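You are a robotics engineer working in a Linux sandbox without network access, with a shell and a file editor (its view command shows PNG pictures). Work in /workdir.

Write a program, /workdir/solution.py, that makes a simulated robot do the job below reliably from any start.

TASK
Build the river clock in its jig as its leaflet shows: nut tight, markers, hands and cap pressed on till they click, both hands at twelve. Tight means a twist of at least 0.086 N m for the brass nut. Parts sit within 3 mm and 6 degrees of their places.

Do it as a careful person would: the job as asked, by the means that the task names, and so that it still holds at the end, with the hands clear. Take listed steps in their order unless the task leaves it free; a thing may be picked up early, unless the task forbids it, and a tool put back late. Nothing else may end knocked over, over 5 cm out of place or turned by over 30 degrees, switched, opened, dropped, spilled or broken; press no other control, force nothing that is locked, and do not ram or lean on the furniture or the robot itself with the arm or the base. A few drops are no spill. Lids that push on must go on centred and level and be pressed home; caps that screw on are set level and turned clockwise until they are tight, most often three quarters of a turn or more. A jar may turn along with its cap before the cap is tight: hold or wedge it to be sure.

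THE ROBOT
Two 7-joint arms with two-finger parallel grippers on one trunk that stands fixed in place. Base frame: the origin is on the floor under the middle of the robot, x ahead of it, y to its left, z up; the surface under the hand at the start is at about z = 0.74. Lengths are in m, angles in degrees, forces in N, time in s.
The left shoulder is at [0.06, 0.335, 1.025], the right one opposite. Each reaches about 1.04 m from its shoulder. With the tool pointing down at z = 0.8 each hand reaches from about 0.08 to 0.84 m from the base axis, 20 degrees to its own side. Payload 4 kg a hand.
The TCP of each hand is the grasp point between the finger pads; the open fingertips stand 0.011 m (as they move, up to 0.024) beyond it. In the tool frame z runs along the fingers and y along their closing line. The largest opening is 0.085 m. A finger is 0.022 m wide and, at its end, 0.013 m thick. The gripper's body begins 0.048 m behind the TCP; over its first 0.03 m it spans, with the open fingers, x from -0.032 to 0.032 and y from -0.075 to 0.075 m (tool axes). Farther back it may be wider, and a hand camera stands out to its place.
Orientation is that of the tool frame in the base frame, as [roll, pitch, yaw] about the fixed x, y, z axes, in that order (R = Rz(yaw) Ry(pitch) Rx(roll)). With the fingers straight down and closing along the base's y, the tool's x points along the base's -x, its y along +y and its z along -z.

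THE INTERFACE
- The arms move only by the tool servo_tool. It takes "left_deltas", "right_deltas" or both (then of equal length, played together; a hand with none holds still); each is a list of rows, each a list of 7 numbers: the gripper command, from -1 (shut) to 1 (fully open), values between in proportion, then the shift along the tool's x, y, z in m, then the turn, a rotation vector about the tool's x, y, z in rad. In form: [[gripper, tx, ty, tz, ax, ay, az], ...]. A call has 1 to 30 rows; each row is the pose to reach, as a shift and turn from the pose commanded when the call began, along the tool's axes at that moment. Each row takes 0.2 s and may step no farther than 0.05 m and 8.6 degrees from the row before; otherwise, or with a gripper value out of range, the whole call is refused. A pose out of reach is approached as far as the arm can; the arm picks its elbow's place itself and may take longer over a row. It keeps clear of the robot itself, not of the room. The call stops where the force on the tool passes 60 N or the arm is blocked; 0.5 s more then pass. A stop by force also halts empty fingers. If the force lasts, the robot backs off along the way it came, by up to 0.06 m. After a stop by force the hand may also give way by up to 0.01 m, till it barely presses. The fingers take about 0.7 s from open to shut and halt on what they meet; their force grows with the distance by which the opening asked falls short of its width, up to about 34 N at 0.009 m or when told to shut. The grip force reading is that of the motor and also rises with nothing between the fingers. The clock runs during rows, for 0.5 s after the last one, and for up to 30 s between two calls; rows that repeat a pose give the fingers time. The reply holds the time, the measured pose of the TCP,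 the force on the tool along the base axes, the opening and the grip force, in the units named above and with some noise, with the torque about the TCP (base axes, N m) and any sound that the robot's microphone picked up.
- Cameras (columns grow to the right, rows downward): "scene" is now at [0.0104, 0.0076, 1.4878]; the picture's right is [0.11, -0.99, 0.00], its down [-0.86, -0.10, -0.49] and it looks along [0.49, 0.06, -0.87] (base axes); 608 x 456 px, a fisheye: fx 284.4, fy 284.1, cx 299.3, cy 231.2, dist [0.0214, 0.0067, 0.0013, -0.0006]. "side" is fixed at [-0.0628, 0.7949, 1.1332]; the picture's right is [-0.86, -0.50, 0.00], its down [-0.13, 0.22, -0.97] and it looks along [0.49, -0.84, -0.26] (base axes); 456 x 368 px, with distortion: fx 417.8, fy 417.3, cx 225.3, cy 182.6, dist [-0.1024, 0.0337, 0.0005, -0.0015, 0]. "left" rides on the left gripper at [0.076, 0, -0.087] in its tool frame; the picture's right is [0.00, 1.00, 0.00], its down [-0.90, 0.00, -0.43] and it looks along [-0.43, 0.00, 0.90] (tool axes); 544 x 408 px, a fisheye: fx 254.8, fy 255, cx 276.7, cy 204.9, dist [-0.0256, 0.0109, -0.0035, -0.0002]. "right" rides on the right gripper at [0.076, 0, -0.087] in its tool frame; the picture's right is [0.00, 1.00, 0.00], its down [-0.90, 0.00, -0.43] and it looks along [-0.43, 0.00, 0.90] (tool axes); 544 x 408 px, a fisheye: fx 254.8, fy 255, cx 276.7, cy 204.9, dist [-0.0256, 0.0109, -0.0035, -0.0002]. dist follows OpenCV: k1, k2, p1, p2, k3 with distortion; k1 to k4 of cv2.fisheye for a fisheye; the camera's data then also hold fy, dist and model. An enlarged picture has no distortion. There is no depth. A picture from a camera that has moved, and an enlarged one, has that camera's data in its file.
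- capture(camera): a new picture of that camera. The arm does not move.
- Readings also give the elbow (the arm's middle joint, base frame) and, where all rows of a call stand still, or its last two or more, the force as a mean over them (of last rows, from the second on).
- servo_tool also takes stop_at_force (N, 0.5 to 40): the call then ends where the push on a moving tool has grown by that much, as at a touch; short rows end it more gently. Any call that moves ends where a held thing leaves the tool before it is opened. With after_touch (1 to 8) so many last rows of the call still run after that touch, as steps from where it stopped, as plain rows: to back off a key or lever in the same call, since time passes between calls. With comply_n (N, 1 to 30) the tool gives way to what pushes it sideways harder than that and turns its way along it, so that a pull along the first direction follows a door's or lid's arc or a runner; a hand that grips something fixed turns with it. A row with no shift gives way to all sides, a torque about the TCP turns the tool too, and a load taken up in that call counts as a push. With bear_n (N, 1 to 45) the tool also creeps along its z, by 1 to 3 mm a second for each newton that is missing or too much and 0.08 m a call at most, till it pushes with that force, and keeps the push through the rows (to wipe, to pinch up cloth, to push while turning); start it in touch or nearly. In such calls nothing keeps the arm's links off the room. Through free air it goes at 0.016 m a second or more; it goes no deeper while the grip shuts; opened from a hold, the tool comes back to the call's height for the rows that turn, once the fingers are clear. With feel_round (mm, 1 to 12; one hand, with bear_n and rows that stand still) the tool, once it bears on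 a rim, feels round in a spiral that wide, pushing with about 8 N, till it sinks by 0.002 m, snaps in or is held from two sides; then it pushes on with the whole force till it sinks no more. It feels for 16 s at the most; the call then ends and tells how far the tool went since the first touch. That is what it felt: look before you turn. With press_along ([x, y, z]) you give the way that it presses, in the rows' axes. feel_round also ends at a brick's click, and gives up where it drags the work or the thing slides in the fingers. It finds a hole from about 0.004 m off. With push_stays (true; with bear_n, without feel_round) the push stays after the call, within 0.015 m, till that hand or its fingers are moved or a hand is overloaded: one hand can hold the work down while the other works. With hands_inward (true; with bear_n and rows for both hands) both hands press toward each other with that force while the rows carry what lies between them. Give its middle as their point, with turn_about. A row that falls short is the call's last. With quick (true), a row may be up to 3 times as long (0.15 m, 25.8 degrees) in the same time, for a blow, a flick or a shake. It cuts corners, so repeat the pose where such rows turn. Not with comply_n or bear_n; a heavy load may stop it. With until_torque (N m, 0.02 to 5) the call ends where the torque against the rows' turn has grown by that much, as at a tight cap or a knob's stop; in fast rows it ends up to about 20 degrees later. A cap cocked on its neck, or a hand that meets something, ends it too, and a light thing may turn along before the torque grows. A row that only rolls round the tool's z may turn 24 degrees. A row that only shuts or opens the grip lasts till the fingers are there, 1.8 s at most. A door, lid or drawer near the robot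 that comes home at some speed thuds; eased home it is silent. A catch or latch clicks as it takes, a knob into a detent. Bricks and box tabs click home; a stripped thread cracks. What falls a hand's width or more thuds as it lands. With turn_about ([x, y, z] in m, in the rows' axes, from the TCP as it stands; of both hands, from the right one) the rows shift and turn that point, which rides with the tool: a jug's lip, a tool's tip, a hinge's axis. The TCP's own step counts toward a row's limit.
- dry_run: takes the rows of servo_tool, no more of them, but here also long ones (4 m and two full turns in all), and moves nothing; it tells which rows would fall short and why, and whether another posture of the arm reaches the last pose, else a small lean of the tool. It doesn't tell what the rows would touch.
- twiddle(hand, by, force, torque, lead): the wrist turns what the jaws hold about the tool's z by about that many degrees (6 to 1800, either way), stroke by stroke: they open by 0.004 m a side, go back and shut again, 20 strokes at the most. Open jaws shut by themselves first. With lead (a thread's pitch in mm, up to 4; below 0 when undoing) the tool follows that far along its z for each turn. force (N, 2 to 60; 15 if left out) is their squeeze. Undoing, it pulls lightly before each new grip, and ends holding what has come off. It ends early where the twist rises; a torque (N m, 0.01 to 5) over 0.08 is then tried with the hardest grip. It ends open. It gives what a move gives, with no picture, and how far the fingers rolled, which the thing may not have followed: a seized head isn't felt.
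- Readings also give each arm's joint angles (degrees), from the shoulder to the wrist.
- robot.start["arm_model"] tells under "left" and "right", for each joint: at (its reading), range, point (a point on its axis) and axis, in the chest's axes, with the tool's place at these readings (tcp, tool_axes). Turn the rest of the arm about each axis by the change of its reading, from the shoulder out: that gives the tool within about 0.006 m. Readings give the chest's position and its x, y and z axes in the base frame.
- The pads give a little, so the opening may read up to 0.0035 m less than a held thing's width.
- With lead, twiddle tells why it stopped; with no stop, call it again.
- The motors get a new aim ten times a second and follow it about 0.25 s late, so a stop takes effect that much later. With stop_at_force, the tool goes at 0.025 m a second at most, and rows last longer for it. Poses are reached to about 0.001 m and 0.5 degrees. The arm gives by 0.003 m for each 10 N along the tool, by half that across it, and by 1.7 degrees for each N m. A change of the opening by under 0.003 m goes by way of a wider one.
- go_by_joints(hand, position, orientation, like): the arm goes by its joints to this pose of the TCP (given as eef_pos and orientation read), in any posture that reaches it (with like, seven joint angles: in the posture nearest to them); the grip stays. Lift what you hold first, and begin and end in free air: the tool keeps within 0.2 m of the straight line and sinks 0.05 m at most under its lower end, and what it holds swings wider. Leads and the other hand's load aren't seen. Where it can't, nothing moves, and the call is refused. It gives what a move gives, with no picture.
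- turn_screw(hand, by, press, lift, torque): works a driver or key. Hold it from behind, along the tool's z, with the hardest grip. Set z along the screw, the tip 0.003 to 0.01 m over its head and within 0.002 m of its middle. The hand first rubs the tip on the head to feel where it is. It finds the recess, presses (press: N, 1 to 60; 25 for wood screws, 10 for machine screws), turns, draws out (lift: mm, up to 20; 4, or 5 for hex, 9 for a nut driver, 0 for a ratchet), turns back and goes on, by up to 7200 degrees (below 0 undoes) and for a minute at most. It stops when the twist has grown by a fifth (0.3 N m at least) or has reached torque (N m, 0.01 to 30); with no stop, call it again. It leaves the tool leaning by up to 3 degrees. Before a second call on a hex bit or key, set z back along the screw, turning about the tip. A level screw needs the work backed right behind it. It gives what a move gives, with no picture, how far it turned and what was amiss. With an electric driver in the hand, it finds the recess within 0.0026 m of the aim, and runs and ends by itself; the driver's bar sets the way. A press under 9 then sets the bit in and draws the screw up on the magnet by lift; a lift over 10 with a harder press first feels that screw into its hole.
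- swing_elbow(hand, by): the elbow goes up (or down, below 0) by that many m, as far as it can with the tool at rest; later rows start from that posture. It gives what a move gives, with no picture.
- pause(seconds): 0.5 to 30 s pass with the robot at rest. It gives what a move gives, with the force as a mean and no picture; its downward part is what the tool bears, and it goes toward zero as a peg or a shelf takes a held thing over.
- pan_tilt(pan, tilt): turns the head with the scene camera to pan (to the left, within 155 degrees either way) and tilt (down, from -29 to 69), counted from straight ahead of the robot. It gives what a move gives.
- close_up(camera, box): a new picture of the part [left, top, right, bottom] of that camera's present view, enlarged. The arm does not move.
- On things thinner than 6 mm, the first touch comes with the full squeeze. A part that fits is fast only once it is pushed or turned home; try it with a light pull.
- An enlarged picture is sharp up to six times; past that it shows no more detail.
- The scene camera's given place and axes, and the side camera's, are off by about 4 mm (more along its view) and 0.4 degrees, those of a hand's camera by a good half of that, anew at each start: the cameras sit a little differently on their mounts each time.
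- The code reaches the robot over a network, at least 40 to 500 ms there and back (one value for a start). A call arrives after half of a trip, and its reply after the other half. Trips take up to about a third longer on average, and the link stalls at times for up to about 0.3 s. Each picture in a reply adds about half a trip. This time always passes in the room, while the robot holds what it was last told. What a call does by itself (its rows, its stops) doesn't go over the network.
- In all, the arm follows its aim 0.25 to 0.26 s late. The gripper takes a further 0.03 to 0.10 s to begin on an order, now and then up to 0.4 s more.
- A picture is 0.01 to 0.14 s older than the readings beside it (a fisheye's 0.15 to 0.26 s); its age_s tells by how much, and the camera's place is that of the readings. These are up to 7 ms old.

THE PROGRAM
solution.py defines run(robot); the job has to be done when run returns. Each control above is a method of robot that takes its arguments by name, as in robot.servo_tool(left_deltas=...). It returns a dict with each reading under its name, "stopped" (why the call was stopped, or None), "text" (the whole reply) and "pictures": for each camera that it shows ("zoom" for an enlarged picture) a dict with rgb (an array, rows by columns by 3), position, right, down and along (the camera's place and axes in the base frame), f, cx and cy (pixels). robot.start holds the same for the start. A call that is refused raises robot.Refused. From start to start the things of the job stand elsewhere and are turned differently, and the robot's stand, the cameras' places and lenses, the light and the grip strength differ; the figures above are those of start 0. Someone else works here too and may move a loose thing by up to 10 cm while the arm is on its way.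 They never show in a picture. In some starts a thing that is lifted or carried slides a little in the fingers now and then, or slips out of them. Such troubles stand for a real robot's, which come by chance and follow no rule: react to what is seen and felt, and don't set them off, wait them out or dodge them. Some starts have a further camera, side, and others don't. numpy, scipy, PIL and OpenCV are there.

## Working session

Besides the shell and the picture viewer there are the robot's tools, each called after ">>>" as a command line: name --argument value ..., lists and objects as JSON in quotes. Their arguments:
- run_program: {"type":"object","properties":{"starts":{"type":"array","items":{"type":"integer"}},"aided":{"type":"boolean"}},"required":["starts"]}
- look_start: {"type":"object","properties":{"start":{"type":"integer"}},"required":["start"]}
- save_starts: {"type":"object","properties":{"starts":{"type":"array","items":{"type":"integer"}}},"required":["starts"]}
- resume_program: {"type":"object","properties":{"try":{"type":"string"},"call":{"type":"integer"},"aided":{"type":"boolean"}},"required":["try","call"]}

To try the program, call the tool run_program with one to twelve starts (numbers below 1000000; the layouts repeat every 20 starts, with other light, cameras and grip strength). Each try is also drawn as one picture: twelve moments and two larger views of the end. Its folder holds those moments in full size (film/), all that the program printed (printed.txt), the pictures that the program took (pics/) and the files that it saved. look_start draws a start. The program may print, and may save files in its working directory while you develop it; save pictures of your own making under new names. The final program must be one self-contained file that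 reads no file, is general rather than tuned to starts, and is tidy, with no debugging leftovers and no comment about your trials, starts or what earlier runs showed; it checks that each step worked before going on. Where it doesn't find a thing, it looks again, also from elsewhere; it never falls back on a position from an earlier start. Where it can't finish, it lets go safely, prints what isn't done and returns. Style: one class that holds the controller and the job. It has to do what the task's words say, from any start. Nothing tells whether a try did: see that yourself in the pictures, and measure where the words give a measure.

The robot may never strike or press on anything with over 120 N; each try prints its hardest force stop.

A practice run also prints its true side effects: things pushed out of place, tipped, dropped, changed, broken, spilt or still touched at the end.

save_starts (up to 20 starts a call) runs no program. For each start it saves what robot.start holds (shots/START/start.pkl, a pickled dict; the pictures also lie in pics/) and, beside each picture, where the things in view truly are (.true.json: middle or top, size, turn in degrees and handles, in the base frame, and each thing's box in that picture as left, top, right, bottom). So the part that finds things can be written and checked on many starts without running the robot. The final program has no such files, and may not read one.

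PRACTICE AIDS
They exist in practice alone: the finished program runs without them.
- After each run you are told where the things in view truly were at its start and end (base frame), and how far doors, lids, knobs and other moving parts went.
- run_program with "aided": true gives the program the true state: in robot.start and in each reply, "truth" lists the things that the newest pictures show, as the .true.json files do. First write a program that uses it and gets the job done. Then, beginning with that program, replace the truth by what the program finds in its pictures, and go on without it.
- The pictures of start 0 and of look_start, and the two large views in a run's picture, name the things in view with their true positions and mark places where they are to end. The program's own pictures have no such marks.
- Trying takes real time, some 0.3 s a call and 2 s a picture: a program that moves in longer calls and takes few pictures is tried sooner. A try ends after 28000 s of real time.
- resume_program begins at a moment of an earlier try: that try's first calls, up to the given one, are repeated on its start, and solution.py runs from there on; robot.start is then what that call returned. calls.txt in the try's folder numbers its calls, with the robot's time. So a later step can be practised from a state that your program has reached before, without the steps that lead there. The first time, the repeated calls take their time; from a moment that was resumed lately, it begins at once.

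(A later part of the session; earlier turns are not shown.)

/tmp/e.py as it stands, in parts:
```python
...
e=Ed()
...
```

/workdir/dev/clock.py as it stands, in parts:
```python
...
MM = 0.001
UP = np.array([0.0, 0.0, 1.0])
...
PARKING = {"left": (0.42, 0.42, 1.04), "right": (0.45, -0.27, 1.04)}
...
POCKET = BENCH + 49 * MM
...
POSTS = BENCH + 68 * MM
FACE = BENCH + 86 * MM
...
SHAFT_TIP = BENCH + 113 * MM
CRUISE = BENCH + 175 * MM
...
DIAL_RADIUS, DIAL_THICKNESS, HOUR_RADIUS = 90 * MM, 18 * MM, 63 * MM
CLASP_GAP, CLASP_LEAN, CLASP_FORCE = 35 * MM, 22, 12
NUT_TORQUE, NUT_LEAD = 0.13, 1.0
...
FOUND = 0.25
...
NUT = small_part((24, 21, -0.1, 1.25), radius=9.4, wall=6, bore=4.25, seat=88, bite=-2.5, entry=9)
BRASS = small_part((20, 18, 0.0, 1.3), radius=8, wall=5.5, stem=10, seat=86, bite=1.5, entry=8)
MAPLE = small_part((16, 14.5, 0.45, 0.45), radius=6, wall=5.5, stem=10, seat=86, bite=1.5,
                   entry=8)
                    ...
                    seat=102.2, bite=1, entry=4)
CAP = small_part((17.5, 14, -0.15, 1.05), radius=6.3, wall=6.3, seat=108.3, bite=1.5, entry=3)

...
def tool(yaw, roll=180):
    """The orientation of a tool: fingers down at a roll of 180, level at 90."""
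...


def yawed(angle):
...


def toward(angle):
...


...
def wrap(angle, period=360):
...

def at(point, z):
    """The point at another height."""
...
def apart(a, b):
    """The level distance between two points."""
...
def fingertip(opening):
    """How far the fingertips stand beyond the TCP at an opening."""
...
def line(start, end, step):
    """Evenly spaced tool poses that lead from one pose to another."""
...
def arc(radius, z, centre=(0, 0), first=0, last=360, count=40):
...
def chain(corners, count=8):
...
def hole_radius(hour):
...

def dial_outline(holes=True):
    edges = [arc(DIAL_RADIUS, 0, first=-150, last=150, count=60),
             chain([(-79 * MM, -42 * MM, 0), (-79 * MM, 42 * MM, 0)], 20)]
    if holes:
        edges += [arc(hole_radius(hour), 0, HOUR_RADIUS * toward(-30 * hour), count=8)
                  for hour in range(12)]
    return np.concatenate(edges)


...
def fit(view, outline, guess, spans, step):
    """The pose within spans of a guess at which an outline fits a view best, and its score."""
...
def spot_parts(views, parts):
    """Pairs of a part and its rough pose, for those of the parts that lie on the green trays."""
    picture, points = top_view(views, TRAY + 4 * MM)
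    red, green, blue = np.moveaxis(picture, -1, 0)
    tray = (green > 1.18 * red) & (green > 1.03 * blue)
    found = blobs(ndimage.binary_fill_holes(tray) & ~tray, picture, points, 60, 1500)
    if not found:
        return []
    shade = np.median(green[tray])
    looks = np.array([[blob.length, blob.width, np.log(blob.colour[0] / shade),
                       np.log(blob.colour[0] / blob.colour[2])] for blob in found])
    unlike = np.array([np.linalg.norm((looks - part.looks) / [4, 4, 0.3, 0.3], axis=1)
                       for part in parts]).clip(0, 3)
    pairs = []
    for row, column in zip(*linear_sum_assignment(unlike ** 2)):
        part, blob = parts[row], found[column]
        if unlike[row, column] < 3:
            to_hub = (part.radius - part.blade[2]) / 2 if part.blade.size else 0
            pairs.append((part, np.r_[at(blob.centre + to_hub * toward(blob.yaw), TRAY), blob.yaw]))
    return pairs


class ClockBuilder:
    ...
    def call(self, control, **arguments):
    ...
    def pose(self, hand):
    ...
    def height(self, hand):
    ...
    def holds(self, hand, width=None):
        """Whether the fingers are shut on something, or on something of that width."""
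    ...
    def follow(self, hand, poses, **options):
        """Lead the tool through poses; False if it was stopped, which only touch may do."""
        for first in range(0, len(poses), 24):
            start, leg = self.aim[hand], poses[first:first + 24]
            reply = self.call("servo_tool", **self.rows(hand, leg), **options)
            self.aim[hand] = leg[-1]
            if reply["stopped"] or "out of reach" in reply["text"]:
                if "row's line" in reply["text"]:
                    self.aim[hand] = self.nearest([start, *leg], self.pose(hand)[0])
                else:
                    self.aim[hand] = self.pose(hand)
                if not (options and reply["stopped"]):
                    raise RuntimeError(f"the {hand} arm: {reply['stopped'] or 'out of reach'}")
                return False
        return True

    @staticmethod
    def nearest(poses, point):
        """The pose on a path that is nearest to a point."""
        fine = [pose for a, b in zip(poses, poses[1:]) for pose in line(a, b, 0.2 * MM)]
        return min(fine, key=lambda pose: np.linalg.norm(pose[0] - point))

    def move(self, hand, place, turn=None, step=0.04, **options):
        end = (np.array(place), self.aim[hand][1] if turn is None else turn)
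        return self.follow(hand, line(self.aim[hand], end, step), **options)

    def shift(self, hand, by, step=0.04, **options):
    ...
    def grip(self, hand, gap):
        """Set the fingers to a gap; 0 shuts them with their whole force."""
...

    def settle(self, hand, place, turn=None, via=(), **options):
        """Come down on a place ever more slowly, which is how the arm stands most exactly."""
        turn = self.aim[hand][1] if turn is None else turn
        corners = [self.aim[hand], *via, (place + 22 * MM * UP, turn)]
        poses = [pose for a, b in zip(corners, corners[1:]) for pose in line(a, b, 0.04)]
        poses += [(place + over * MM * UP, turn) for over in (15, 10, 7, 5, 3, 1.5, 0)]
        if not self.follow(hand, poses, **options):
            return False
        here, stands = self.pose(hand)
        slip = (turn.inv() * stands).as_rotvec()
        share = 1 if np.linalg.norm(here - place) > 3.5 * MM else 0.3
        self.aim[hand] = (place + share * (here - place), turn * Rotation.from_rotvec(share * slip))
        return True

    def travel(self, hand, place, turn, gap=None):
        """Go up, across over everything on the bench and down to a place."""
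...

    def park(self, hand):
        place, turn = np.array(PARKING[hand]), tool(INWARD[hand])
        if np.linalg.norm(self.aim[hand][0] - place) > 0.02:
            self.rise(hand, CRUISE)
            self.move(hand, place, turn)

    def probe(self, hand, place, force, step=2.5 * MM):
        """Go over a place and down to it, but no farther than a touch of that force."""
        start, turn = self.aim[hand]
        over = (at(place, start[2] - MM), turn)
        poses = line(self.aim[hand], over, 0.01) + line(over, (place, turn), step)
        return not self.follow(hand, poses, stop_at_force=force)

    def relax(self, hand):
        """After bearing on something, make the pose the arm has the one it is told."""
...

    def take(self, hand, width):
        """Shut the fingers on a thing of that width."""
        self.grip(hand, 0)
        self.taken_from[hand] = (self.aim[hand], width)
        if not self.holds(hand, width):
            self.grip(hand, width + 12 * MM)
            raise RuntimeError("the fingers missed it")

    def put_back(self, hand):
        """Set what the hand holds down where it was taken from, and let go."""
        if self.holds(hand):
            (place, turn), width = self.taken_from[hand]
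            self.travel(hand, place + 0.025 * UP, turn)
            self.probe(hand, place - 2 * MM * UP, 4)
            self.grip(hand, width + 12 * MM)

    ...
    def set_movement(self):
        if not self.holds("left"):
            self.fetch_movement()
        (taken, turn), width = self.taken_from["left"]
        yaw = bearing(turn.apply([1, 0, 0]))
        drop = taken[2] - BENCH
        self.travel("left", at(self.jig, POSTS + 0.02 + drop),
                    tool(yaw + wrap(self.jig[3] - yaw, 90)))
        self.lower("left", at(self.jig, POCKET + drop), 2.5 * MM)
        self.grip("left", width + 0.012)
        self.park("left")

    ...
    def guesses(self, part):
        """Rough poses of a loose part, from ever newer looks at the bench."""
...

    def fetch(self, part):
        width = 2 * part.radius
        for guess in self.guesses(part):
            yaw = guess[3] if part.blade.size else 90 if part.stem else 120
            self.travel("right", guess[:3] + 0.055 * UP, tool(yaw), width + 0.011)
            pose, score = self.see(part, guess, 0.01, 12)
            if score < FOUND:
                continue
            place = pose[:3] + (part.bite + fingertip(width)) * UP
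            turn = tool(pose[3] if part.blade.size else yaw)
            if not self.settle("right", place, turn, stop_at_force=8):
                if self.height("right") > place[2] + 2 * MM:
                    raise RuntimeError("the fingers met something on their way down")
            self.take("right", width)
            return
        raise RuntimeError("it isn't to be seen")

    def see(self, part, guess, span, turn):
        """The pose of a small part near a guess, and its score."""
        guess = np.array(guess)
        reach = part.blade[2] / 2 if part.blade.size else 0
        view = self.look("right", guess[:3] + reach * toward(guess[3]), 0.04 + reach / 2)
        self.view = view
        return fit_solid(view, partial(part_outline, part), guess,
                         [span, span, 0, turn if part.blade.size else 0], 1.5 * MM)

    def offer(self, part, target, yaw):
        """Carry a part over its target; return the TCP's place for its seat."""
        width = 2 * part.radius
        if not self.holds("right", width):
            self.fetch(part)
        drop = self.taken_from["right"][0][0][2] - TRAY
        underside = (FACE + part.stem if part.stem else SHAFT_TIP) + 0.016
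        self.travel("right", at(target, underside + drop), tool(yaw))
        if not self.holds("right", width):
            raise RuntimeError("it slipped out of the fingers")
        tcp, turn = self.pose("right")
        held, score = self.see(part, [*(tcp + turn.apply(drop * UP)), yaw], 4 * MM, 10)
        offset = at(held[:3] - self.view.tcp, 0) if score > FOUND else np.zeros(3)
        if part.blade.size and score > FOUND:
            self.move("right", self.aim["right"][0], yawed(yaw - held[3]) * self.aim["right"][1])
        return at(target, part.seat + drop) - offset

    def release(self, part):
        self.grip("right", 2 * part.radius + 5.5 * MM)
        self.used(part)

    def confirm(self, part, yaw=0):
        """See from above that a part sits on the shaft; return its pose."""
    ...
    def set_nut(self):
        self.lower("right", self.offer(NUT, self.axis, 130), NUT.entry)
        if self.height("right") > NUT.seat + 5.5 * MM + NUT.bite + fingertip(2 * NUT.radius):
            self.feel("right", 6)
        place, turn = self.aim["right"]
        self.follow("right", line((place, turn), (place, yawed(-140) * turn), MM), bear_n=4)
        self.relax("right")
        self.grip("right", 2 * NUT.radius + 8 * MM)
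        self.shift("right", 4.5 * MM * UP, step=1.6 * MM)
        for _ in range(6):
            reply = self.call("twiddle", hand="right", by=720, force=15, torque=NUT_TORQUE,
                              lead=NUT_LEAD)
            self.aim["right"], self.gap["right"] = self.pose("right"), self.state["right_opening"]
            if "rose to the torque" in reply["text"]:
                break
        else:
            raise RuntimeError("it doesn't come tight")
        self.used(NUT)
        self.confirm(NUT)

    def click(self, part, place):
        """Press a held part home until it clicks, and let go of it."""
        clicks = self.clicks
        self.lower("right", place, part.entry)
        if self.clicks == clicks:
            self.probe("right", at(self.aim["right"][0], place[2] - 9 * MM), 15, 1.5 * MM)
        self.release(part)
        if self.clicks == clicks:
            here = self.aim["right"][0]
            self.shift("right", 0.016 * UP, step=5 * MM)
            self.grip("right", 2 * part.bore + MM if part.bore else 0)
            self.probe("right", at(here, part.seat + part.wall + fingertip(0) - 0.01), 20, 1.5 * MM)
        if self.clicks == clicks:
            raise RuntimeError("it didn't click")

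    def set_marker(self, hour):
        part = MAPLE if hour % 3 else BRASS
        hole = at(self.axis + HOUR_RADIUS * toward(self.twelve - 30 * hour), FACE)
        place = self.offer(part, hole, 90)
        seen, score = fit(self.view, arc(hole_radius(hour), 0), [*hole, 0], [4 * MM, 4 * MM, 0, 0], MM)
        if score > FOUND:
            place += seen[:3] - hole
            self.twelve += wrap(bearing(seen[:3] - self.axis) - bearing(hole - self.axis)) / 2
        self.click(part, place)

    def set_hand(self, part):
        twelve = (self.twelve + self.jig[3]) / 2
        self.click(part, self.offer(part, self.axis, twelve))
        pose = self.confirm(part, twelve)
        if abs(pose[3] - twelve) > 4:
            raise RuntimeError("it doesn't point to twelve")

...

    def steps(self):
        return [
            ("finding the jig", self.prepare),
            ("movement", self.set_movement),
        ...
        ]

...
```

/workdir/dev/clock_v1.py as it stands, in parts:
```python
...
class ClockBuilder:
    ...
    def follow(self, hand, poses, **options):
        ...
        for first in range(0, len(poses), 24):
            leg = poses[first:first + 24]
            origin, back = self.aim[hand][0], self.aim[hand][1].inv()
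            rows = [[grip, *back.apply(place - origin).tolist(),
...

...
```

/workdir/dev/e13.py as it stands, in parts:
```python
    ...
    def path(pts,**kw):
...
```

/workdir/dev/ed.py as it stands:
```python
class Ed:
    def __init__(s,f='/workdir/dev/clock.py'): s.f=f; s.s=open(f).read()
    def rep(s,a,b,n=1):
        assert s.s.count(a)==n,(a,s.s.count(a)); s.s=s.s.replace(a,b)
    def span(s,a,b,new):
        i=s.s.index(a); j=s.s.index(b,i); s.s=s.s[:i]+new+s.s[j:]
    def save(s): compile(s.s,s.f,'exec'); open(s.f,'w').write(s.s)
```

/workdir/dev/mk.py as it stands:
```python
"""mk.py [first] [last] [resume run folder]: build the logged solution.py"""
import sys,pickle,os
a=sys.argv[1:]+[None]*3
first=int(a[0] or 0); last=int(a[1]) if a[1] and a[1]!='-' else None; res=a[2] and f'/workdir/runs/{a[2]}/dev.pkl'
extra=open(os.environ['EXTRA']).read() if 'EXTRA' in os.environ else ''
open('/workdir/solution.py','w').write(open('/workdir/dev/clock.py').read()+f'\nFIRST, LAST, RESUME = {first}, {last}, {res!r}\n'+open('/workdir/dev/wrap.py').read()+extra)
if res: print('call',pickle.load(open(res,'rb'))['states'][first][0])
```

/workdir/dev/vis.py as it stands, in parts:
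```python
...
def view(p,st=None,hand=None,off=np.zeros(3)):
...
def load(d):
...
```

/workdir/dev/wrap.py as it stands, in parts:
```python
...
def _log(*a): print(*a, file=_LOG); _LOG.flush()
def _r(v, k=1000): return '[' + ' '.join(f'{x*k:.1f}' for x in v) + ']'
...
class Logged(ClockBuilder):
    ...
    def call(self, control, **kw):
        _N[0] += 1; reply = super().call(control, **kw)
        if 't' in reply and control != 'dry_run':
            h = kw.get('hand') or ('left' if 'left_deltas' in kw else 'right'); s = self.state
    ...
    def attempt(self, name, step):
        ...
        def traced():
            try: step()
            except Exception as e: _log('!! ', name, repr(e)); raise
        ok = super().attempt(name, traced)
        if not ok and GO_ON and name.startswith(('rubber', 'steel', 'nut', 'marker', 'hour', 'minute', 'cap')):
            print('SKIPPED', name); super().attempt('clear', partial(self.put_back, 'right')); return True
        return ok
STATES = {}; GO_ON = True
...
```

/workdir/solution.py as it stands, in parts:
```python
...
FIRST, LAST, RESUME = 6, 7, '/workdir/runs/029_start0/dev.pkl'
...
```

>>> resume_program --try "029_start0" --call 77

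```text
start 0: the program ran to its end; ended at 225 s after 42 calls; force stops 0; side effects: none; picture: runs/030_start0/film.png
truly, at the start (base frame, m): clock movement middle [0.383, 0.292, 0.772], turned -68.0 degrees; river dial middle [0.568, 0.297, 0.799], turned -113.0 degrees; rubber washer middle [0.561, -0.071, 0.757], turned -88.0 degrees; steel washer middle [0.497, -0.073, 0.757], turned -88.0 degrees; brass hour marker middle [0.352, -0.143, 0.755], turned -88.0 degrees; maple hour marker middle [0.353, -0.181, 0.755], turned -88.0 degrees; maple hour marker middle [0.354, -0.219, 0.755], turned -88.0 degrees; brass hour marker middle [0.356, -0.257, 0.755], turned -88.0 degrees; maple hour marker middle [0.357, -0.295, 0.755], turned -88.0 degrees; maple hour marker middle [0.358, -0.333, 0.755], turned -88.0 degrees; brass hour marker middle [0.394, -0.141, 0.755], turned -88.0 degrees; maple hour marker middle [0.395, -0.179, 0.755], turned -88.0 degrees; maple hour marker middle [0.396, -0.217, 0.755], turned -88.0 degrees; brass hour marker middle [0.397, -0.255, 0.755], turned -88.0 degrees; maple hour marker middle [0.399, -0.293, 0.755], turned -88.0 degrees; maple hour marker middle [0.4, -0.331, 0.755], turned -88.0 degrees
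truly, at the end (base frame, m): clock movement middle [0.465, 0.071, 0.821], turned -90.0 degrees; river dial middle [0.47, 0.072, 0.817], turned -90.0 degrees; rubber washer middle [0.465, 0.071, 0.806], turned -116.0 degrees; steel washer middle [0.497, -0.073, 0.757], turned -88.0 degrees; brass hour marker middle [0.352, -0.143, 0.755], turned -88.0 degrees; maple hour marker middle [0.353, -0.181, 0.755], turned -88.0 degrees; maple hour marker middle [0.354, -0.219, 0.755], turned -88.0 degrees; brass hour marker middle [0.356, -0.257, 0.755], turned -88.0 degrees; maple hour marker middle [0.357, -0.295, 0.755], turned -88.0 degrees; maple hour marker middle [0.358, -0.333, 0.755], turned -88.0 degrees; brass hour marker middle [0.394, -0.141, 0.755], turned -88.0 degrees; maple hour marker middle [0.395, -0.179, 0.755], turned -88.0 degrees; maple hour marker middle [0.396, -0.217, 0.755], turned -88.0 degrees; brass hour marker middle [0.397, -0.255, 0.755], turned -88.0 degrees; maple hour marker middle [0.399, -0.293, 0.755], turned -88.0 degrees; maple hour marker middle [0.4, -0.331, 0.755], turned -88.0 degrees
gbj [0.9 -0.3 -1.0] [-0.   0.2  0. ] 0.9 later [0.8 -0.4 -1.3]
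gbj [-0.8 -0.1 0.4] [0.  0.1 0. ] 0.8 later [-0.9 0.1 0.4]
gbj [-0.8 0.1 0.3] [0.  0.1 0. ] 0.8 later [-0.7 0.1 0.7]
gbj [-0.4 -0.1 1.4] [-0.   0.2  0. ] 0.9 later [-0.3 -0.3 0.9]
gbj [-0.3 0.0 0.8] [0.  0.1 0. ] 0.9 later [-0.1 0.1 1.3]
gbj [0.2 -0.2 1.7] [-0.   0.2  0. ] 0.8 later [-0.0 -0.1 1.2]
gbj [0.2 0.6 0.0] [0.  0.1 0. ] 0.9 later [0.3 0.4 0.1]
gbj [-1.0 0.3 0.8] [-0.   0.2  0. ] 0.8 later [-0.8 0.2 0.6]

bear [0.3 -0.6 -0.4] [0.5 -0.2 -6.1] [0.1, 0.1, 2.1] 1.6 ["right joints allow a turn about the tool's z of: [260.0, -170.0]"]
bear [0.4 -0.2 -0.8] [0.7 0.6 -6.9] [0.7, 0.2, 1.7] 1.6 
bear [0.4 -0.6 -0.3] [0.5 -0.3 -7.6] [-0.7, 0.3, 3.0] 1.6 
bear [1.1 1.1 0.7] [0.2 -0.2 -6.3] [-0.1, -0.3, 1.9] 1.6 
bear [-1.9 0.4 1.6] [0.9 1.2 -6.4] [-1.1, 0.7, 3.4] 1.7 
bear [0.7 0.4 -0.5] [0.5 -0.2 -7.2] [0.1, 0.1, 2.1] 1.6 
one row [0.2 0.5 0.1] [-0.9 -1.0 -4.8] 0.8
one row [-1.2 0.9 -0.3] [-0.5 0.8 -5.9] 0.8
one row [-0.9 0.1 0.8] [-0.6 0.2 -5.5] 0.8
one row [0.7 -0.4 0.0] [-0.6 -0.1 -5.7] 0.8
one row [1.0 0.2 -0.7] [-0.3 -0.5 -6.7] 0.8
one row [0.1 0.4 0.0] [0.2 -1.5 -6.5] 0.8
```

```bash
cd /workdir && cat > /tmp/x1.py <<'E'

def run(robot):
    old = _pk.load(open(RESUME, 'rb')); b = Logged.__new__(Logged); _N[0], d = old['states'][FIRST]; vars(b).update(_pk.loads(d)); b.robot = robot; b.lens = old['lens']
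    rng = np.random.default_rng(0); h = 'right'
    T = tool(90); b.travel(h, np.array([.465, .03, .9]), T, 0); b.grip(h, 0)
    def gbj(p):
        b.call('go_by_joints', hand=h, position=list(p), orientation=[180, 0, 90], like=list(b.state['right_joint angles'])); b.aim[h] = (p, T)
    for k in range(8):
        p = at(np.array([.465,.03,0]) + rng.normal(size=3) * .01, .826 + .0246 + .05)
        gbj(p); out = [_r(b.pose(h)[0] - p)]
        for j in range(5):
            fix = at(p - b.pose(h)[0], 0) * (k % 2) * (j in (1, 3))
            b.follow(h, [(b.aim[h][0] + fix, T)], bear_n=3)
            out.append(_r(b.pose(h)[0] - p))
        print('fix' if k % 2 else 'plain', *out)
    for k in range(3):
        p = at(np.array([.465,.03,0]) + rng.normal(size=3) * .01, .826 + .0246 + .02)
        gbj(p); out = [_r(b.pose(h)[0] - p)]
        for j in range(6):
            b.follow(h, [(b.aim[h][0] + [0.0003 * (k + 1), 0, 0], T)])
            out.append(_r(b.pose(h)[0] - p))
        print('tiny', *out)
E
EXTRA=/tmp/x1.py python3 dev/mk.py 6 7 029_start0
```

```text
call 77
```

>>> resume_program --try "029_start0" --call 77

```text
start 0: the program ran to its end; ended at 242 s after 71 calls; force stops 0; side effects: none; picture: runs/031_start0/film.png
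truly, at the start (base frame, m): clock movement middle [0.383, 0.292, 0.772], turned -68.0 degrees; river dial middle [0.568, 0.297, 0.799], turned -113.0 degrees; rubber washer middle [0.561, -0.071, 0.757], turned -88.0 degrees; steel washer middle [0.497, -0.073, 0.757], turned -88.0 degrees; brass hour marker middle [0.352, -0.143, 0.755], turned -88.0 degrees; maple hour marker middle [0.353, -0.181, 0.755], turned -88.0 degrees; maple hour marker middle [0.354, -0.219, 0.755], turned -88.0 degrees; brass hour marker middle [0.356, -0.257, 0.755], turned -88.0 degrees; maple hour marker middle [0.357, -0.295, 0.755], turned -88.0 degrees; maple hour marker middle [0.358, -0.333, 0.755], turned -88.0 degrees; brass hour marker middle [0.394, -0.141, 0.755], turned -88.0 degrees; maple hour marker middle [0.395, -0.179, 0.755], turned -88.0 degrees; maple hour marker middle [0.396, -0.217, 0.755], turned -88.0 degrees; brass hour marker middle [0.397, -0.255, 0.755], turned -88.0 degrees; maple hour marker middle [0.399, -0.293, 0.755], turned -88.0 degrees; maple hour marker middle [0.4, -0.331, 0.755], turned -88.0 degrees
truly, at the end (base frame, m): clock movement middle [0.465, 0.071, 0.821], turned -90.0 degrees; river dial middle [0.47, 0.072, 0.817], turned -90.0 degrees; rubber washer middle [0.465, 0.071, 0.806], turned -116.0 degrees; steel washer middle [0.497, -0.073, 0.757], turned -88.0 degrees; brass hour marker middle [0.352, -0.143, 0.755], turned -88.0 degrees; maple hour marker middle [0.353, -0.181, 0.755], turned -88.0 degrees; maple hour marker middle [0.354, -0.219, 0.755], turned -88.0 degrees; brass hour marker middle [0.356, -0.257, 0.755], turned -88.0 degrees; brass hour marker middle [0.394, -0.141, 0.755], turned -88.0 degrees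; brass nut middle [0.563, -0.126, 0.759], turned -88.0 degrees; hour hand middle [0.519, -0.198, 0.759], turned -88.0 degrees; minute hand middle [0.528, -0.249, 0.759], turned -88.0 degrees; center cap middle [0.499, -0.128, 0.76], turned -88.0 degrees; parts board middle [0.532, -0.167, 0.748], turned -88.0 degrees; marker holder middle [0.376, -0.237, 0.747], turned -88.0 degrees; round riser middle [0.563, 0.3, 0.765], turned -113.0 degrees
plain [-1.2 0.4 0.5] [0.0 -0.9 -1.3] [-0.6 0.4 -1.6] [-1.6 0.7 -3.1] [-0.9 0.8 -4.7] [-0.8 -0.1 -6.3]
fix [0.8 1.3 -0.5] [0.8 1.2 0.0] [-1.0 -0.1 -2.0] [0.1 -1.1 -3.0] [-1.1 -0.0 -4.3] [-1.0 -0.4 -5.8]
plain [-0.1 -0.2 -0.4] [-0.5 1.6 -1.0] [0.4 -0.3 -2.7] [-0.7 -0.6 -3.1] [-0.9 0.2 -4.2] [0.7 1.2 -4.9]
fix [-0.6 0.3 0.5] [-0.4 -1.0 -0.7] [0.4 0.8 -1.2] [-0.0 0.5 -4.3] [0.5 1.6 -5.3] [0.7 0.4 -5.7]
plain [0.5 0.2 0.7] [0.5 0.4 -0.8] [0.6 0.5 -3.0] [-0.5 0.3 -2.8] [0.6 -0.6 -5.4] [-0.2 -0.0 -7.4]
fix [0.3 0.2 -0.7] [-0.1 0.1 -1.1] [-0.6 -1.1 -2.8] [-1.1 0.5 -4.0] [1.1 -0.8 -3.8] [1.9 -0.6 -5.1]
plain [0.2 -0.3 0.6] [-0.2 -0.0 -0.8] [-0.8 -0.4 -1.8] [0.9 -0.4 -4.1] [0.3 -0.9 -3.6] [-1.1 0.8 -5.2]
fix [0.1 -0.6 -0.7] [-1.1 0.1 -0.1] [-0.9 1.3 -3.0] [0.6 -0.4 -3.0] [0.7 -0.2 -5.2] [0.5 0.3 -6.2]
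tiny [0.3 0.2 0.1] [0.2 0.3 0.2] [0.2 0.3 0.2] [0.2 0.3 0.2] [1.3 -0.8 0.8] [1.3 -0.7 0.7] [0.3 -0.2 0.5]
tiny [-1.8 -1.0 -0.8] [1.6 0.6 -0.3] [2.2 1.1 0.7] [2.2 1.2 0.5] [2.3 1.2 0.6] [2.2 1.2 0.6] [4.0 1.1 -1.8]
tiny [-0.6 0.1 0.1] [-0.6 -0.0 -0.1] [1.8 -0.3 -0.3] [2.1 -0.6 -0.2] [2.0 -0.5 -0.2] [5.5 0.3 -0.5] [5.9 -1.7 1.1]
```

```bash
cd /workdir && cat > /tmp/x1.py <<'E'

def run(robot):
    old = _pk.load(open(RESUME, 'rb')); b = Logged.__new__(Logged); _N[0], d = old['states'][FIRST]; vars(b).update(_pk.loads(d)); b.robot = robot; b.lens = old['lens']
    b.views = [SimpleNamespace(**v) for v in old['views']]; b.loose = [globals()[n] for n in b.loose]; b.stock = [(globals()[n], q) for n, q in b.stock]
    h = 'right'; rng = np.random.default_rng(1)
    part = MAPLE if FIRST < 24 else CAP; part.bite = 0.5 * MM
    if part is MAPLE:
        hole = at(b.axis + HOUR_RADIUS * toward(b.twelve - 30), FACE); place = b.offer(part, hole, 90)
        seen, score = fit(b.view, arc(hole_radius(1), 0), [*hole, 0], [4 * MM, 4 * MM, 0, 0], MM); place += seen[:3] - hole; up = 14
    else:
        place = b.offer(part, b.axis, 90); up = 9
    print('place', _r(place)); T = tool(90)
    def gbj(p):
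        b.call('go_by_joints', hand=h, position=list(p), orientation=[180, 0, 90], like=list(b.state['right_joint angles'])); b.aim[h] = (p, T)
    def txt(): return ' '.join(l[-70:] for l in b.state['text'].split('\n') if l.startswith(('stop', 'heard')) and 'so far' not in l)
    for k, off in enumerate([(0,0), (1,0), (-1,0), (0,1), (0,-1), (2,0), (-2,0), (0,2), (0,-2), (2,2), (-2,-2), (0,3)]):
        p = place + np.array([*off, up]) * MM; gbj(p); t0 = b.state['t']
        b.follow(h, [b.aim[h]] * 12, bear_n=3); e = b.pose(h)[0] - place
        print(off, 'bear', _r(e), b.state['right_ft_force'], txt(), end=' ')
        if e[2] > (up - 6.5) * MM:
            b.aim[h] = b.pose(h); t0 = b.state['t']
            b.follow(h, [b.aim[h]] * 3, bear_n=3, feel_round=3)
            print('| feel', _r(b.pose(h)[0] - place), round(b.state['t'] - t0, 1), txt(), end=' ')
        print(b.state['right_opening'])
        if b.clicks > b.__dict__.setdefault('c0', b.clicks) or 'snap' in b.state['text']: break
        b.relax(h); b.shift(h, at(0 * UP, place[2] + up * MM - b.height(h)), step=3 * MM)
    b.see(part, [*(place + (up * MM - 0.025) * UP), 0], 4 * MM, 0)
E
EXTRA=/tmp/x1.py python3 dev/mk.py 13 14 029_start0
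```

```text
call 157
```

>>> resume_program --try "029_start0" --call 157

```text
start 0: the program ran to its end; ended at 739 s after 73 calls; force stops 0; side effects: rc marker7 is still touched; picture: runs/032_start0/film.png
truly, at the start (base frame, m): clock movement middle [0.383, 0.292, 0.772], turned -68.0 degrees; river dial middle [0.568, 0.297, 0.799], turned -113.0 degrees; rubber washer middle [0.561, -0.071, 0.757], turned -88.0 degrees; steel washer middle [0.497, -0.073, 0.757], turned -88.0 degrees; brass hour marker middle [0.352, -0.143, 0.755], turned -88.0 degrees; maple hour marker middle [0.353, -0.181, 0.755], turned -88.0 degrees; maple hour marker middle [0.354, -0.219, 0.755], turned -88.0 degrees; brass hour marker middle [0.356, -0.257, 0.755], turned -88.0 degrees; maple hour marker middle [0.357, -0.295, 0.755], turned -88.0 degrees; maple hour marker middle [0.358, -0.333, 0.755], turned -88.0 degrees; brass hour marker middle [0.394, -0.141, 0.755], turned -88.0 degrees; maple hour marker middle [0.395, -0.179, 0.755], turned -88.0 degrees; maple hour marker middle [0.396, -0.217, 0.755], turned -88.0 degrees; brass hour marker middle [0.397, -0.255, 0.755], turned -88.0 degrees; maple hour marker middle [0.399, -0.293, 0.755], turned -88.0 degrees; maple hour marker middle [0.4, -0.331, 0.755], turned -88.0 degrees
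truly, at the end (base frame, m): clock movement middle [0.465, 0.07, 0.821], turned -90.0 degrees; river dial middle [0.471, 0.07, 0.817], turned -87.0 degrees; steel washer middle [0.465, 0.069, 0.827], turned -110.0 degrees; brass hour marker middle [0.349, -0.143, 0.755], turned -88.0 degrees; maple hour marker middle [0.351, -0.181, 0.755], turned -88.0 degrees; maple hour marker middle [0.352, -0.219, 0.755], turned -88.0 degrees; brass hour marker middle [0.354, -0.257, 0.755], turned -87.0 degrees; maple hour marker middle [0.356, -0.295, 0.755], turned -87.0 degrees; brass hour marker middle [0.391, -0.141, 0.755], turned -88.0 degrees; maple hour marker middle [0.522, 0.04, 0.839], turned -81.0 degrees; maple hour marker middle [0.394, -0.217, 0.755], turned -88.0 degrees; brass hour marker middle [0.396, -0.255, 0.755], turned -87.0 degrees; brass nut middle [0.465, 0.07, 0.832], turned 18.0 degrees; hour hand middle [0.519, -0.198, 0.759], turned -88.0 degrees; minute hand middle [0.528, -0.249, 0.759], turned -88.0 degrees; center cap middle [0.499, -0.128, 0.76], turned -88.0 degrees
place [519.6 34.4 849.5]
(0, 0) bear [-0.4 1.1 7.5] [-0.2, -0.4, 3.3]  | feel [-1.7 -1.6 5.2] 8.2  or is held from two sides; the commanded pose is now the measured one 0.0119
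(1, 0) bear [1.3 1.5 9.7] [-0.2, 0.3, 3.1]  | feel [1.0 1.3 3.6] 9.7  or is held from two sides; the commanded pose is now the measured one 0.0119
(-1, 0) bear [-0.6 -0.5 5.6] [1.1, -0.9, 2.4]  0.0119
(0, 1) bear [1.2 1.8 5.7] [-1.2, -0.5, 3.6]  0.0119
(0, -1) bear [-0.4 -1.6 7.9] [-0.4, 0.8, 2.4]  | feel [1.9 -1.7 4.5] 16.8  0.0119
(2, 0) bear [2.3 1.1 6.0] [-2.5, -0.1, 3.2]  0.0119
(-2, 0) bear [-1.6 -0.6 9.9] [0.0, 0.1, 2.5]  | feel [-0.6 -3.4 4.5] 12.3  or is held from two sides; the commanded pose is now the measured one 0.0119
(0, 2) bear [1.0 2.4 10.2] [0.6, 0.1, 4.1]  | feel [-1.0 -3.5 5.2] 11.9  or is held from two sides; the commanded pose is now the measured one 0.0119
(0, -2) bear [-0.4 -2.0 8.9] [-1.1, 0.7, 1.3]  | feel [-1.0 -4.5 5.3] 9.4  or is held from two sides; the commanded pose is now the measured one 0.0119
(2, 2) bear [2.5 2.7 9.9] [0.2, -0.8, 2.6]  | feel [2.3 3.1 4.6] 16.8  0.0119
(-2, -2) bear [-1.1 -2.1 11.7] [1.1, -1.5, 2.6]  | feel [-0.7 -0.1 5.8] 4.9  or is held from two sides; the commanded pose is now the measured one 0.0119
(0, 3) bear [1.0 3.3 9.7] [0.5, 0.2, 3.6]  | feel [3.3 3.2 5.0] 16.3  or is held from two sides; the commanded pose is now the measured one 0.0119
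```

```bash
cd /workdir && cat > /tmp/e.py <<'E'
import sys; sys.path.insert(0,'/workdir/dev')
from ed import Ed
e=Ed()
e.span('''                if "row's line" in''','''                if not (options and''','''                self.aim[hand] = self.pose(hand)
''')
e.rep('''            start, leg = self.aim[hand], poses[first:first + 24]
''','''            leg = poses[first:first + 24]
''')
e.span('    @staticmethod\n    def nearest','    def move(self','''    def anchor(self, hand, place=None):
        """Tell the arm its pose in full; after a touch it is only roughly known what it aims at."""
        place, turn = self.aim[hand][0] if place is None else place, self.aim[hand][1]
        self.call("go_by_joints", hand=hand, position=place.tolist(),
                  orientation=turn.as_euler("xyz", degrees=True).tolist(),
                  like=list(self.state[f"{hand}_joint angles"]))
        self.aim[hand] = (place, turn)

''')
e.span('    def settle(self','    def park(self','''    def settle(self, hand, place, turn=None, via=(), step=0.04, **options):
        """Come down on a place ever more slowly, which is how the arm stands most exactly."""
        turn = self.aim[hand][1] if turn is None else turn
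        corners = [self.aim[hand], *via]
        over = np.clip(corners[-1][0][2] - place[2], 0, 22 * MM)
        corners.append((place + over * UP, turn))
        poses = [pose for a, b in zip(corners, corners[1:]) for pose in line(a, b, step)]
        poses += [(place + share * over * UP, turn) for share in (0.65, 0.4, 0.2, 0.08, 0)]
        return self.follow(hand, poses, **options)

    def travel(self, hand, place, turn, gap=None):
        """Go up, across over everything on the bench and down to a place."""
        self.rise(hand, CRUISE)
        if gap is not None:
            self.gap[hand] = gap
        self.settle(hand, place, turn, [(at(place, max(CRUISE, place[2] + 22 * MM)), turn)])

    def rise(self, hand, z):
        """Go straight up to a height, gently at first."""
        place, turn = self.aim[hand]
        if place[2] < z - 5 * MM:
            clear = (at(place, min(z, place[2] + 15 * MM)), turn)
            self.follow(hand, line((place, turn), clear, 5.1 * MM)
                        + line(clear, (at(place, z), turn), 0.025))
            self.anchor(hand)

    def bring(self, hand, place, turn, lift):
        """Carry a thing low over the bench, so it can't fall far, then up beside the jig and on."""
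        self.rise(hand, self.aim[hand][0][2] + lift)
        start = self.aim[hand][0]
        far = [point for point in np.linspace(start, at(place, start[2]), 40)
               if apart(point, self.jig) > JIG_BERTH]
        foot = far[-1] if far else start
        top = max(place[2], start[2])
        self.settle(hand, place, turn, [(foot, turn), (at(foot, top), turn)], step=0.02)

''')
e.span('    def probe(self','    def take(self','''    def probe(self, hand, depth, force, step=2.5 * MM):
        """Go down by a depth, but no farther than a touch of that force; whether it touched."""
        return not self.shift(hand, -depth * UP, step, stop_at_force=force)

    def bear(self, hand, force, **options):
        """Let the tool sink until it bears on something with a force."""
        place = self.aim[hand][0]
        if not self.follow(hand, [self.aim[hand]] * 15, bear_n=force, **options) or options:
            place = self.pose(hand)[0]
        self.anchor(hand, at(place, self.height(hand)))

    def lower(self, hand, place, entry, force=3):
        """Bring the TCP down to within entry of a place, feeling for the way where held up."""
        clicks, start = self.clicks, self.aim[hand][0]
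        self.move(hand, at(place, start[2] - 8 * MM), step=3 * MM)
        tries, options = 3, {}
        while self.height(hand) > place[2] + entry and self.clicks == clicks:
            before = self.height(hand)
            self.bear(hand, force, **options)
            if not self.holds(hand):
                raise RuntimeError("it slipped out of the fingers")
            held_up = before - self.height(hand) < 2 * MM
            tries -= held_up
            if tries < 0:
                raise RuntimeError("it didn't go down to its seat")
            if held_up and options:
                self.anchor(hand, at(place, self.height(hand) + 2 * MM))
            options = {"feel_round": 3} if held_up else {}

''')
e.rep('''        self.taken_from[hand] = (self.aim[hand], width)''','''        self.taken_from[hand] = (self.pose(hand), width)''')
e.rep('''            self.probe(hand, place - 2 * MM * UP, 4)''','''            self.probe(hand, 0.027, 4)''')
e.rep('''CLASP_GAP, CLASP_LEAN,''','''JIG_BERTH = 0.135
CLASP_GAP, CLASP_LEAN,''')
e.rep('''        self.travel("left", at(self.jig, POSTS + 0.02 + drop),
                    tool(yaw + wrap(self.jig[3] - yaw, 90)))
        self.lower("left", at(self.jig, POCKET + drop), 2.5 * MM)
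''','''        self.travel("left", at(self.jig, POSTS + 0.02 + drop),
                    tool(yaw + wrap(self.jig[3] - yaw, 90)))
        self.settle("left", at(self.jig, POCKET + 0.018 + drop))
        self.lower("left", at(self.jig, POCKET + drop), 2.5 * MM, 6)
''')
e.rep('''def dial_outline(holes=True):
    edges = [arc(DIAL_RADIUS, 0, first=-150, last=150, count=60),
             chain([(-79 * MM, -42 * MM, 0), (-79 * MM, 42 * MM, 0)], 20)]
    if holes:
''','''def dial_outline(holes=True):
    """The round part of the dial's rim, and its holes or else its flat."""
    edges = [arc(DIAL_RADIUS, 0, first=-150, last=150, count=90)]
    if not holes:
        edges += [chain([(-79 * MM, -42 * MM, 0), (-79 * MM, 42 * MM, 0)], 30)]
    else:
''')
e.span('    def fetch(self, part)','    def see(self','''    def fetch(self, part):
        width = 2 * part.radius
        for guess in self.guesses(part):
            yaw = guess[3] if part.blade.size else 90 if part.stem else 120
            self.travel("right", guess[:3] + 0.055 * UP, tool(yaw), width + 0.011)
            pose, score = self.see(part, guess, 0.01, 12)
            if score < FOUND:
                continue
            place = pose[:3] + (part.bite + fingertip(width)) * UP
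            turn = tool(pose[3] if part.blade.size else yaw)
            for _ in range(5):
                if not self.settle("right", place, turn, stop_at_force=8):
                    if self.height("right") > place[2] + 2 * MM:
                        raise RuntimeError("the fingers met something on their way down")
                if np.linalg.norm((self.pose("right")[0] - place) * [0.4, 0.4, 1]) < 0.8 * MM:
                    break
                self.anchor("right", place + 3 * MM * UP)
            self.take("right", width)
            tcp, turn = self.pose("right")
            self.in_hand = turn.inv().apply(pose[:3] - tcp) * [1, 0, 1]
            return
        raise RuntimeError("it isn't to be seen")

''')
e.span('    def offer(self','    def release(self','''    def offer(self, part, target, yaw):
        """Carry a part over its target; return the TCP's place for its seat."""
        width = 2 * part.radius
        if not self.holds("right", width):
            self.fetch(part)
        drop = self.in_hand[2]
        self.bring("right", at(target, SHAFT_TIP + 0.012 + part.stem + drop), tool(yaw),
                   0.014 + part.stem)
        if part.stem:
            self.settle("right", at(target, FACE + 0.012 + part.stem + drop))
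        if not self.holds("right", width):
            raise RuntimeError("it slipped out of the fingers")
        tcp, turn = self.pose("right")
        offset = turn.apply(self.in_hand)
        held, score = self.see(part, [*(tcp + offset), yaw], 2 * MM, 10)
        if score > FOUND:
            offset = held[:3] - self.view.tcp
            if part.blade.size:
                self.move("right", self.aim["right"][0], yawed(yaw - held[3]) * turn)
        return at(target - offset, part.seat + drop)

''')
e.span('        if self.height("right") > NUT.seat','        self.grip("right", 2 * NUT.radius + 8','''        if self.height("right") > NUT.seat + 5.5 * MM + self.in_hand[2]:
            self.bear("right", 5, feel_round=3)
        place, turn = self.aim["right"]
        self.follow("right", line((place, turn), (place, yawed(-140) * turn), MM), bear_n=4)
        self.anchor("right", self.pose("right")[0])
''')
e.span('    def click(self','    def set_marker','''    def click(self, part, place, force=3):
        """Press a held part home until it clicks, and let go of it."""
        clicks = self.clicks
        self.lower("right", place, part.entry, force)
        if self.clicks == clicks:
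            self.probe("right", part.entry + 9 * MM, 15, 1.5 * MM)
        self.release(part)
        if self.clicks == clicks:
            self.shift("right", 0.016 * UP, step=5 * MM)
            self.grip("right", 2 * part.bore + MM if part.bore else 0)
            self.probe("right", 0.03, 20, 1.5 * MM)
        if self.clicks == clicks:
            raise RuntimeError("it didn't click")

''')
e.rep("self.click(part, self.offer(part, self.axis, twelve))","self.click(part, self.offer(part, self.axis, twelve), 5)")
e.rep("seat=86, bite=1.5, entry=8)","seat=86, bite=0.8, entry=7)")
e.rep("""seat=86, bite=1.5,
                   entry=8)""","""seat=86, bite=0.8,
                   entry=7)""")
e.rep("seat=108.3, bite=1.5","seat=108.3, bite=0.8")
e.rep("    if not found:\n","    if not found or not parts:\n")
e.save()
w=Ed('/workdir/dev/wrap.py')
w.rep("""        if 't' in reply and control != 'dry_run':""","""        if 't' in reply and control != 'dry_run' and (_sys._getframe(1).f_code.co_name != 'anchor' or reply['stopped']):""")
w.rep("""            except Exception as e: _log('!! ', name, repr(e)); raise
""","""            except Exception as e:
                _log('!! ', name, repr(e))
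                if 'truth' in self.robot.start and ('left the tool' in str(e) or 'slipped' in str(e)): self.report()
                raise
""")
w.rep("""    def steps(self):
""","""    def report(self):
        for h in PARKING: self.park(h)
        th = self.call('capture', camera='scene')['truth']; th = th['things'] if isinstance(th, dict) else th
        for t in th:
            if any(k in t['name'] for k in ('washer', 'marker', 'nut', 'hand', 'cap', 'movement')): _log('   TRUE', t['name'], t.get('centre'), t.get('size'), t.get('yaw'))
    def steps(self):
""")
w.save()
E
python3 /tmp/e.py && python3 dev/mk.py && python3 -c "
import json;d=json.load(open('/workdir/shots/0/pics/000_right.true.json'));print(type(d),d.keys());[print(t) for t in d['things'][:3]]"; grep -n "relax\|self.feel" dev/clock.py
```

```text
<class 'dict'> dict_keys(['time_s', 'things'])
{'name': 'clock movement', 'centre': [0.383, 0.292, 0.772], 'size': [0.056, 0.056, 0.064], 'yaw': -68.0, 'tilt': 0, 'foot_top_z': [0.74, 0.804], 'box': [518, 109, 551, 154]}
{'name': 'river dial', 'centre': [0.568, 0.297, 0.799], 'size': [0.18, 0.169, 0.018], 'yaw': -113.0, 'tilt': 0, 'foot_top_z': [0.79, 0.808], 'box': [502, 170, 550, 251]}
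{'name': 'rubber washer', 'centre': [0.561, -0.071, 0.757], 'size': [0.028, 0.028, 0.003], 'yaw': -88.0, 'tilt': 0, 'foot_top_z': [0.756, 0.759], 'box': [392, 196, 406, 211]}
```

```bash
cd /workdir && sed -i "s/t.get('centre'), t.get('size'), t.get('yaw'))/t.get('centre'), 'tilt', t.get('tilt'), t.get('foot_top_z'))/" dev/wrap.py && python3 dev/mk.py
```

```text
(no output)
```

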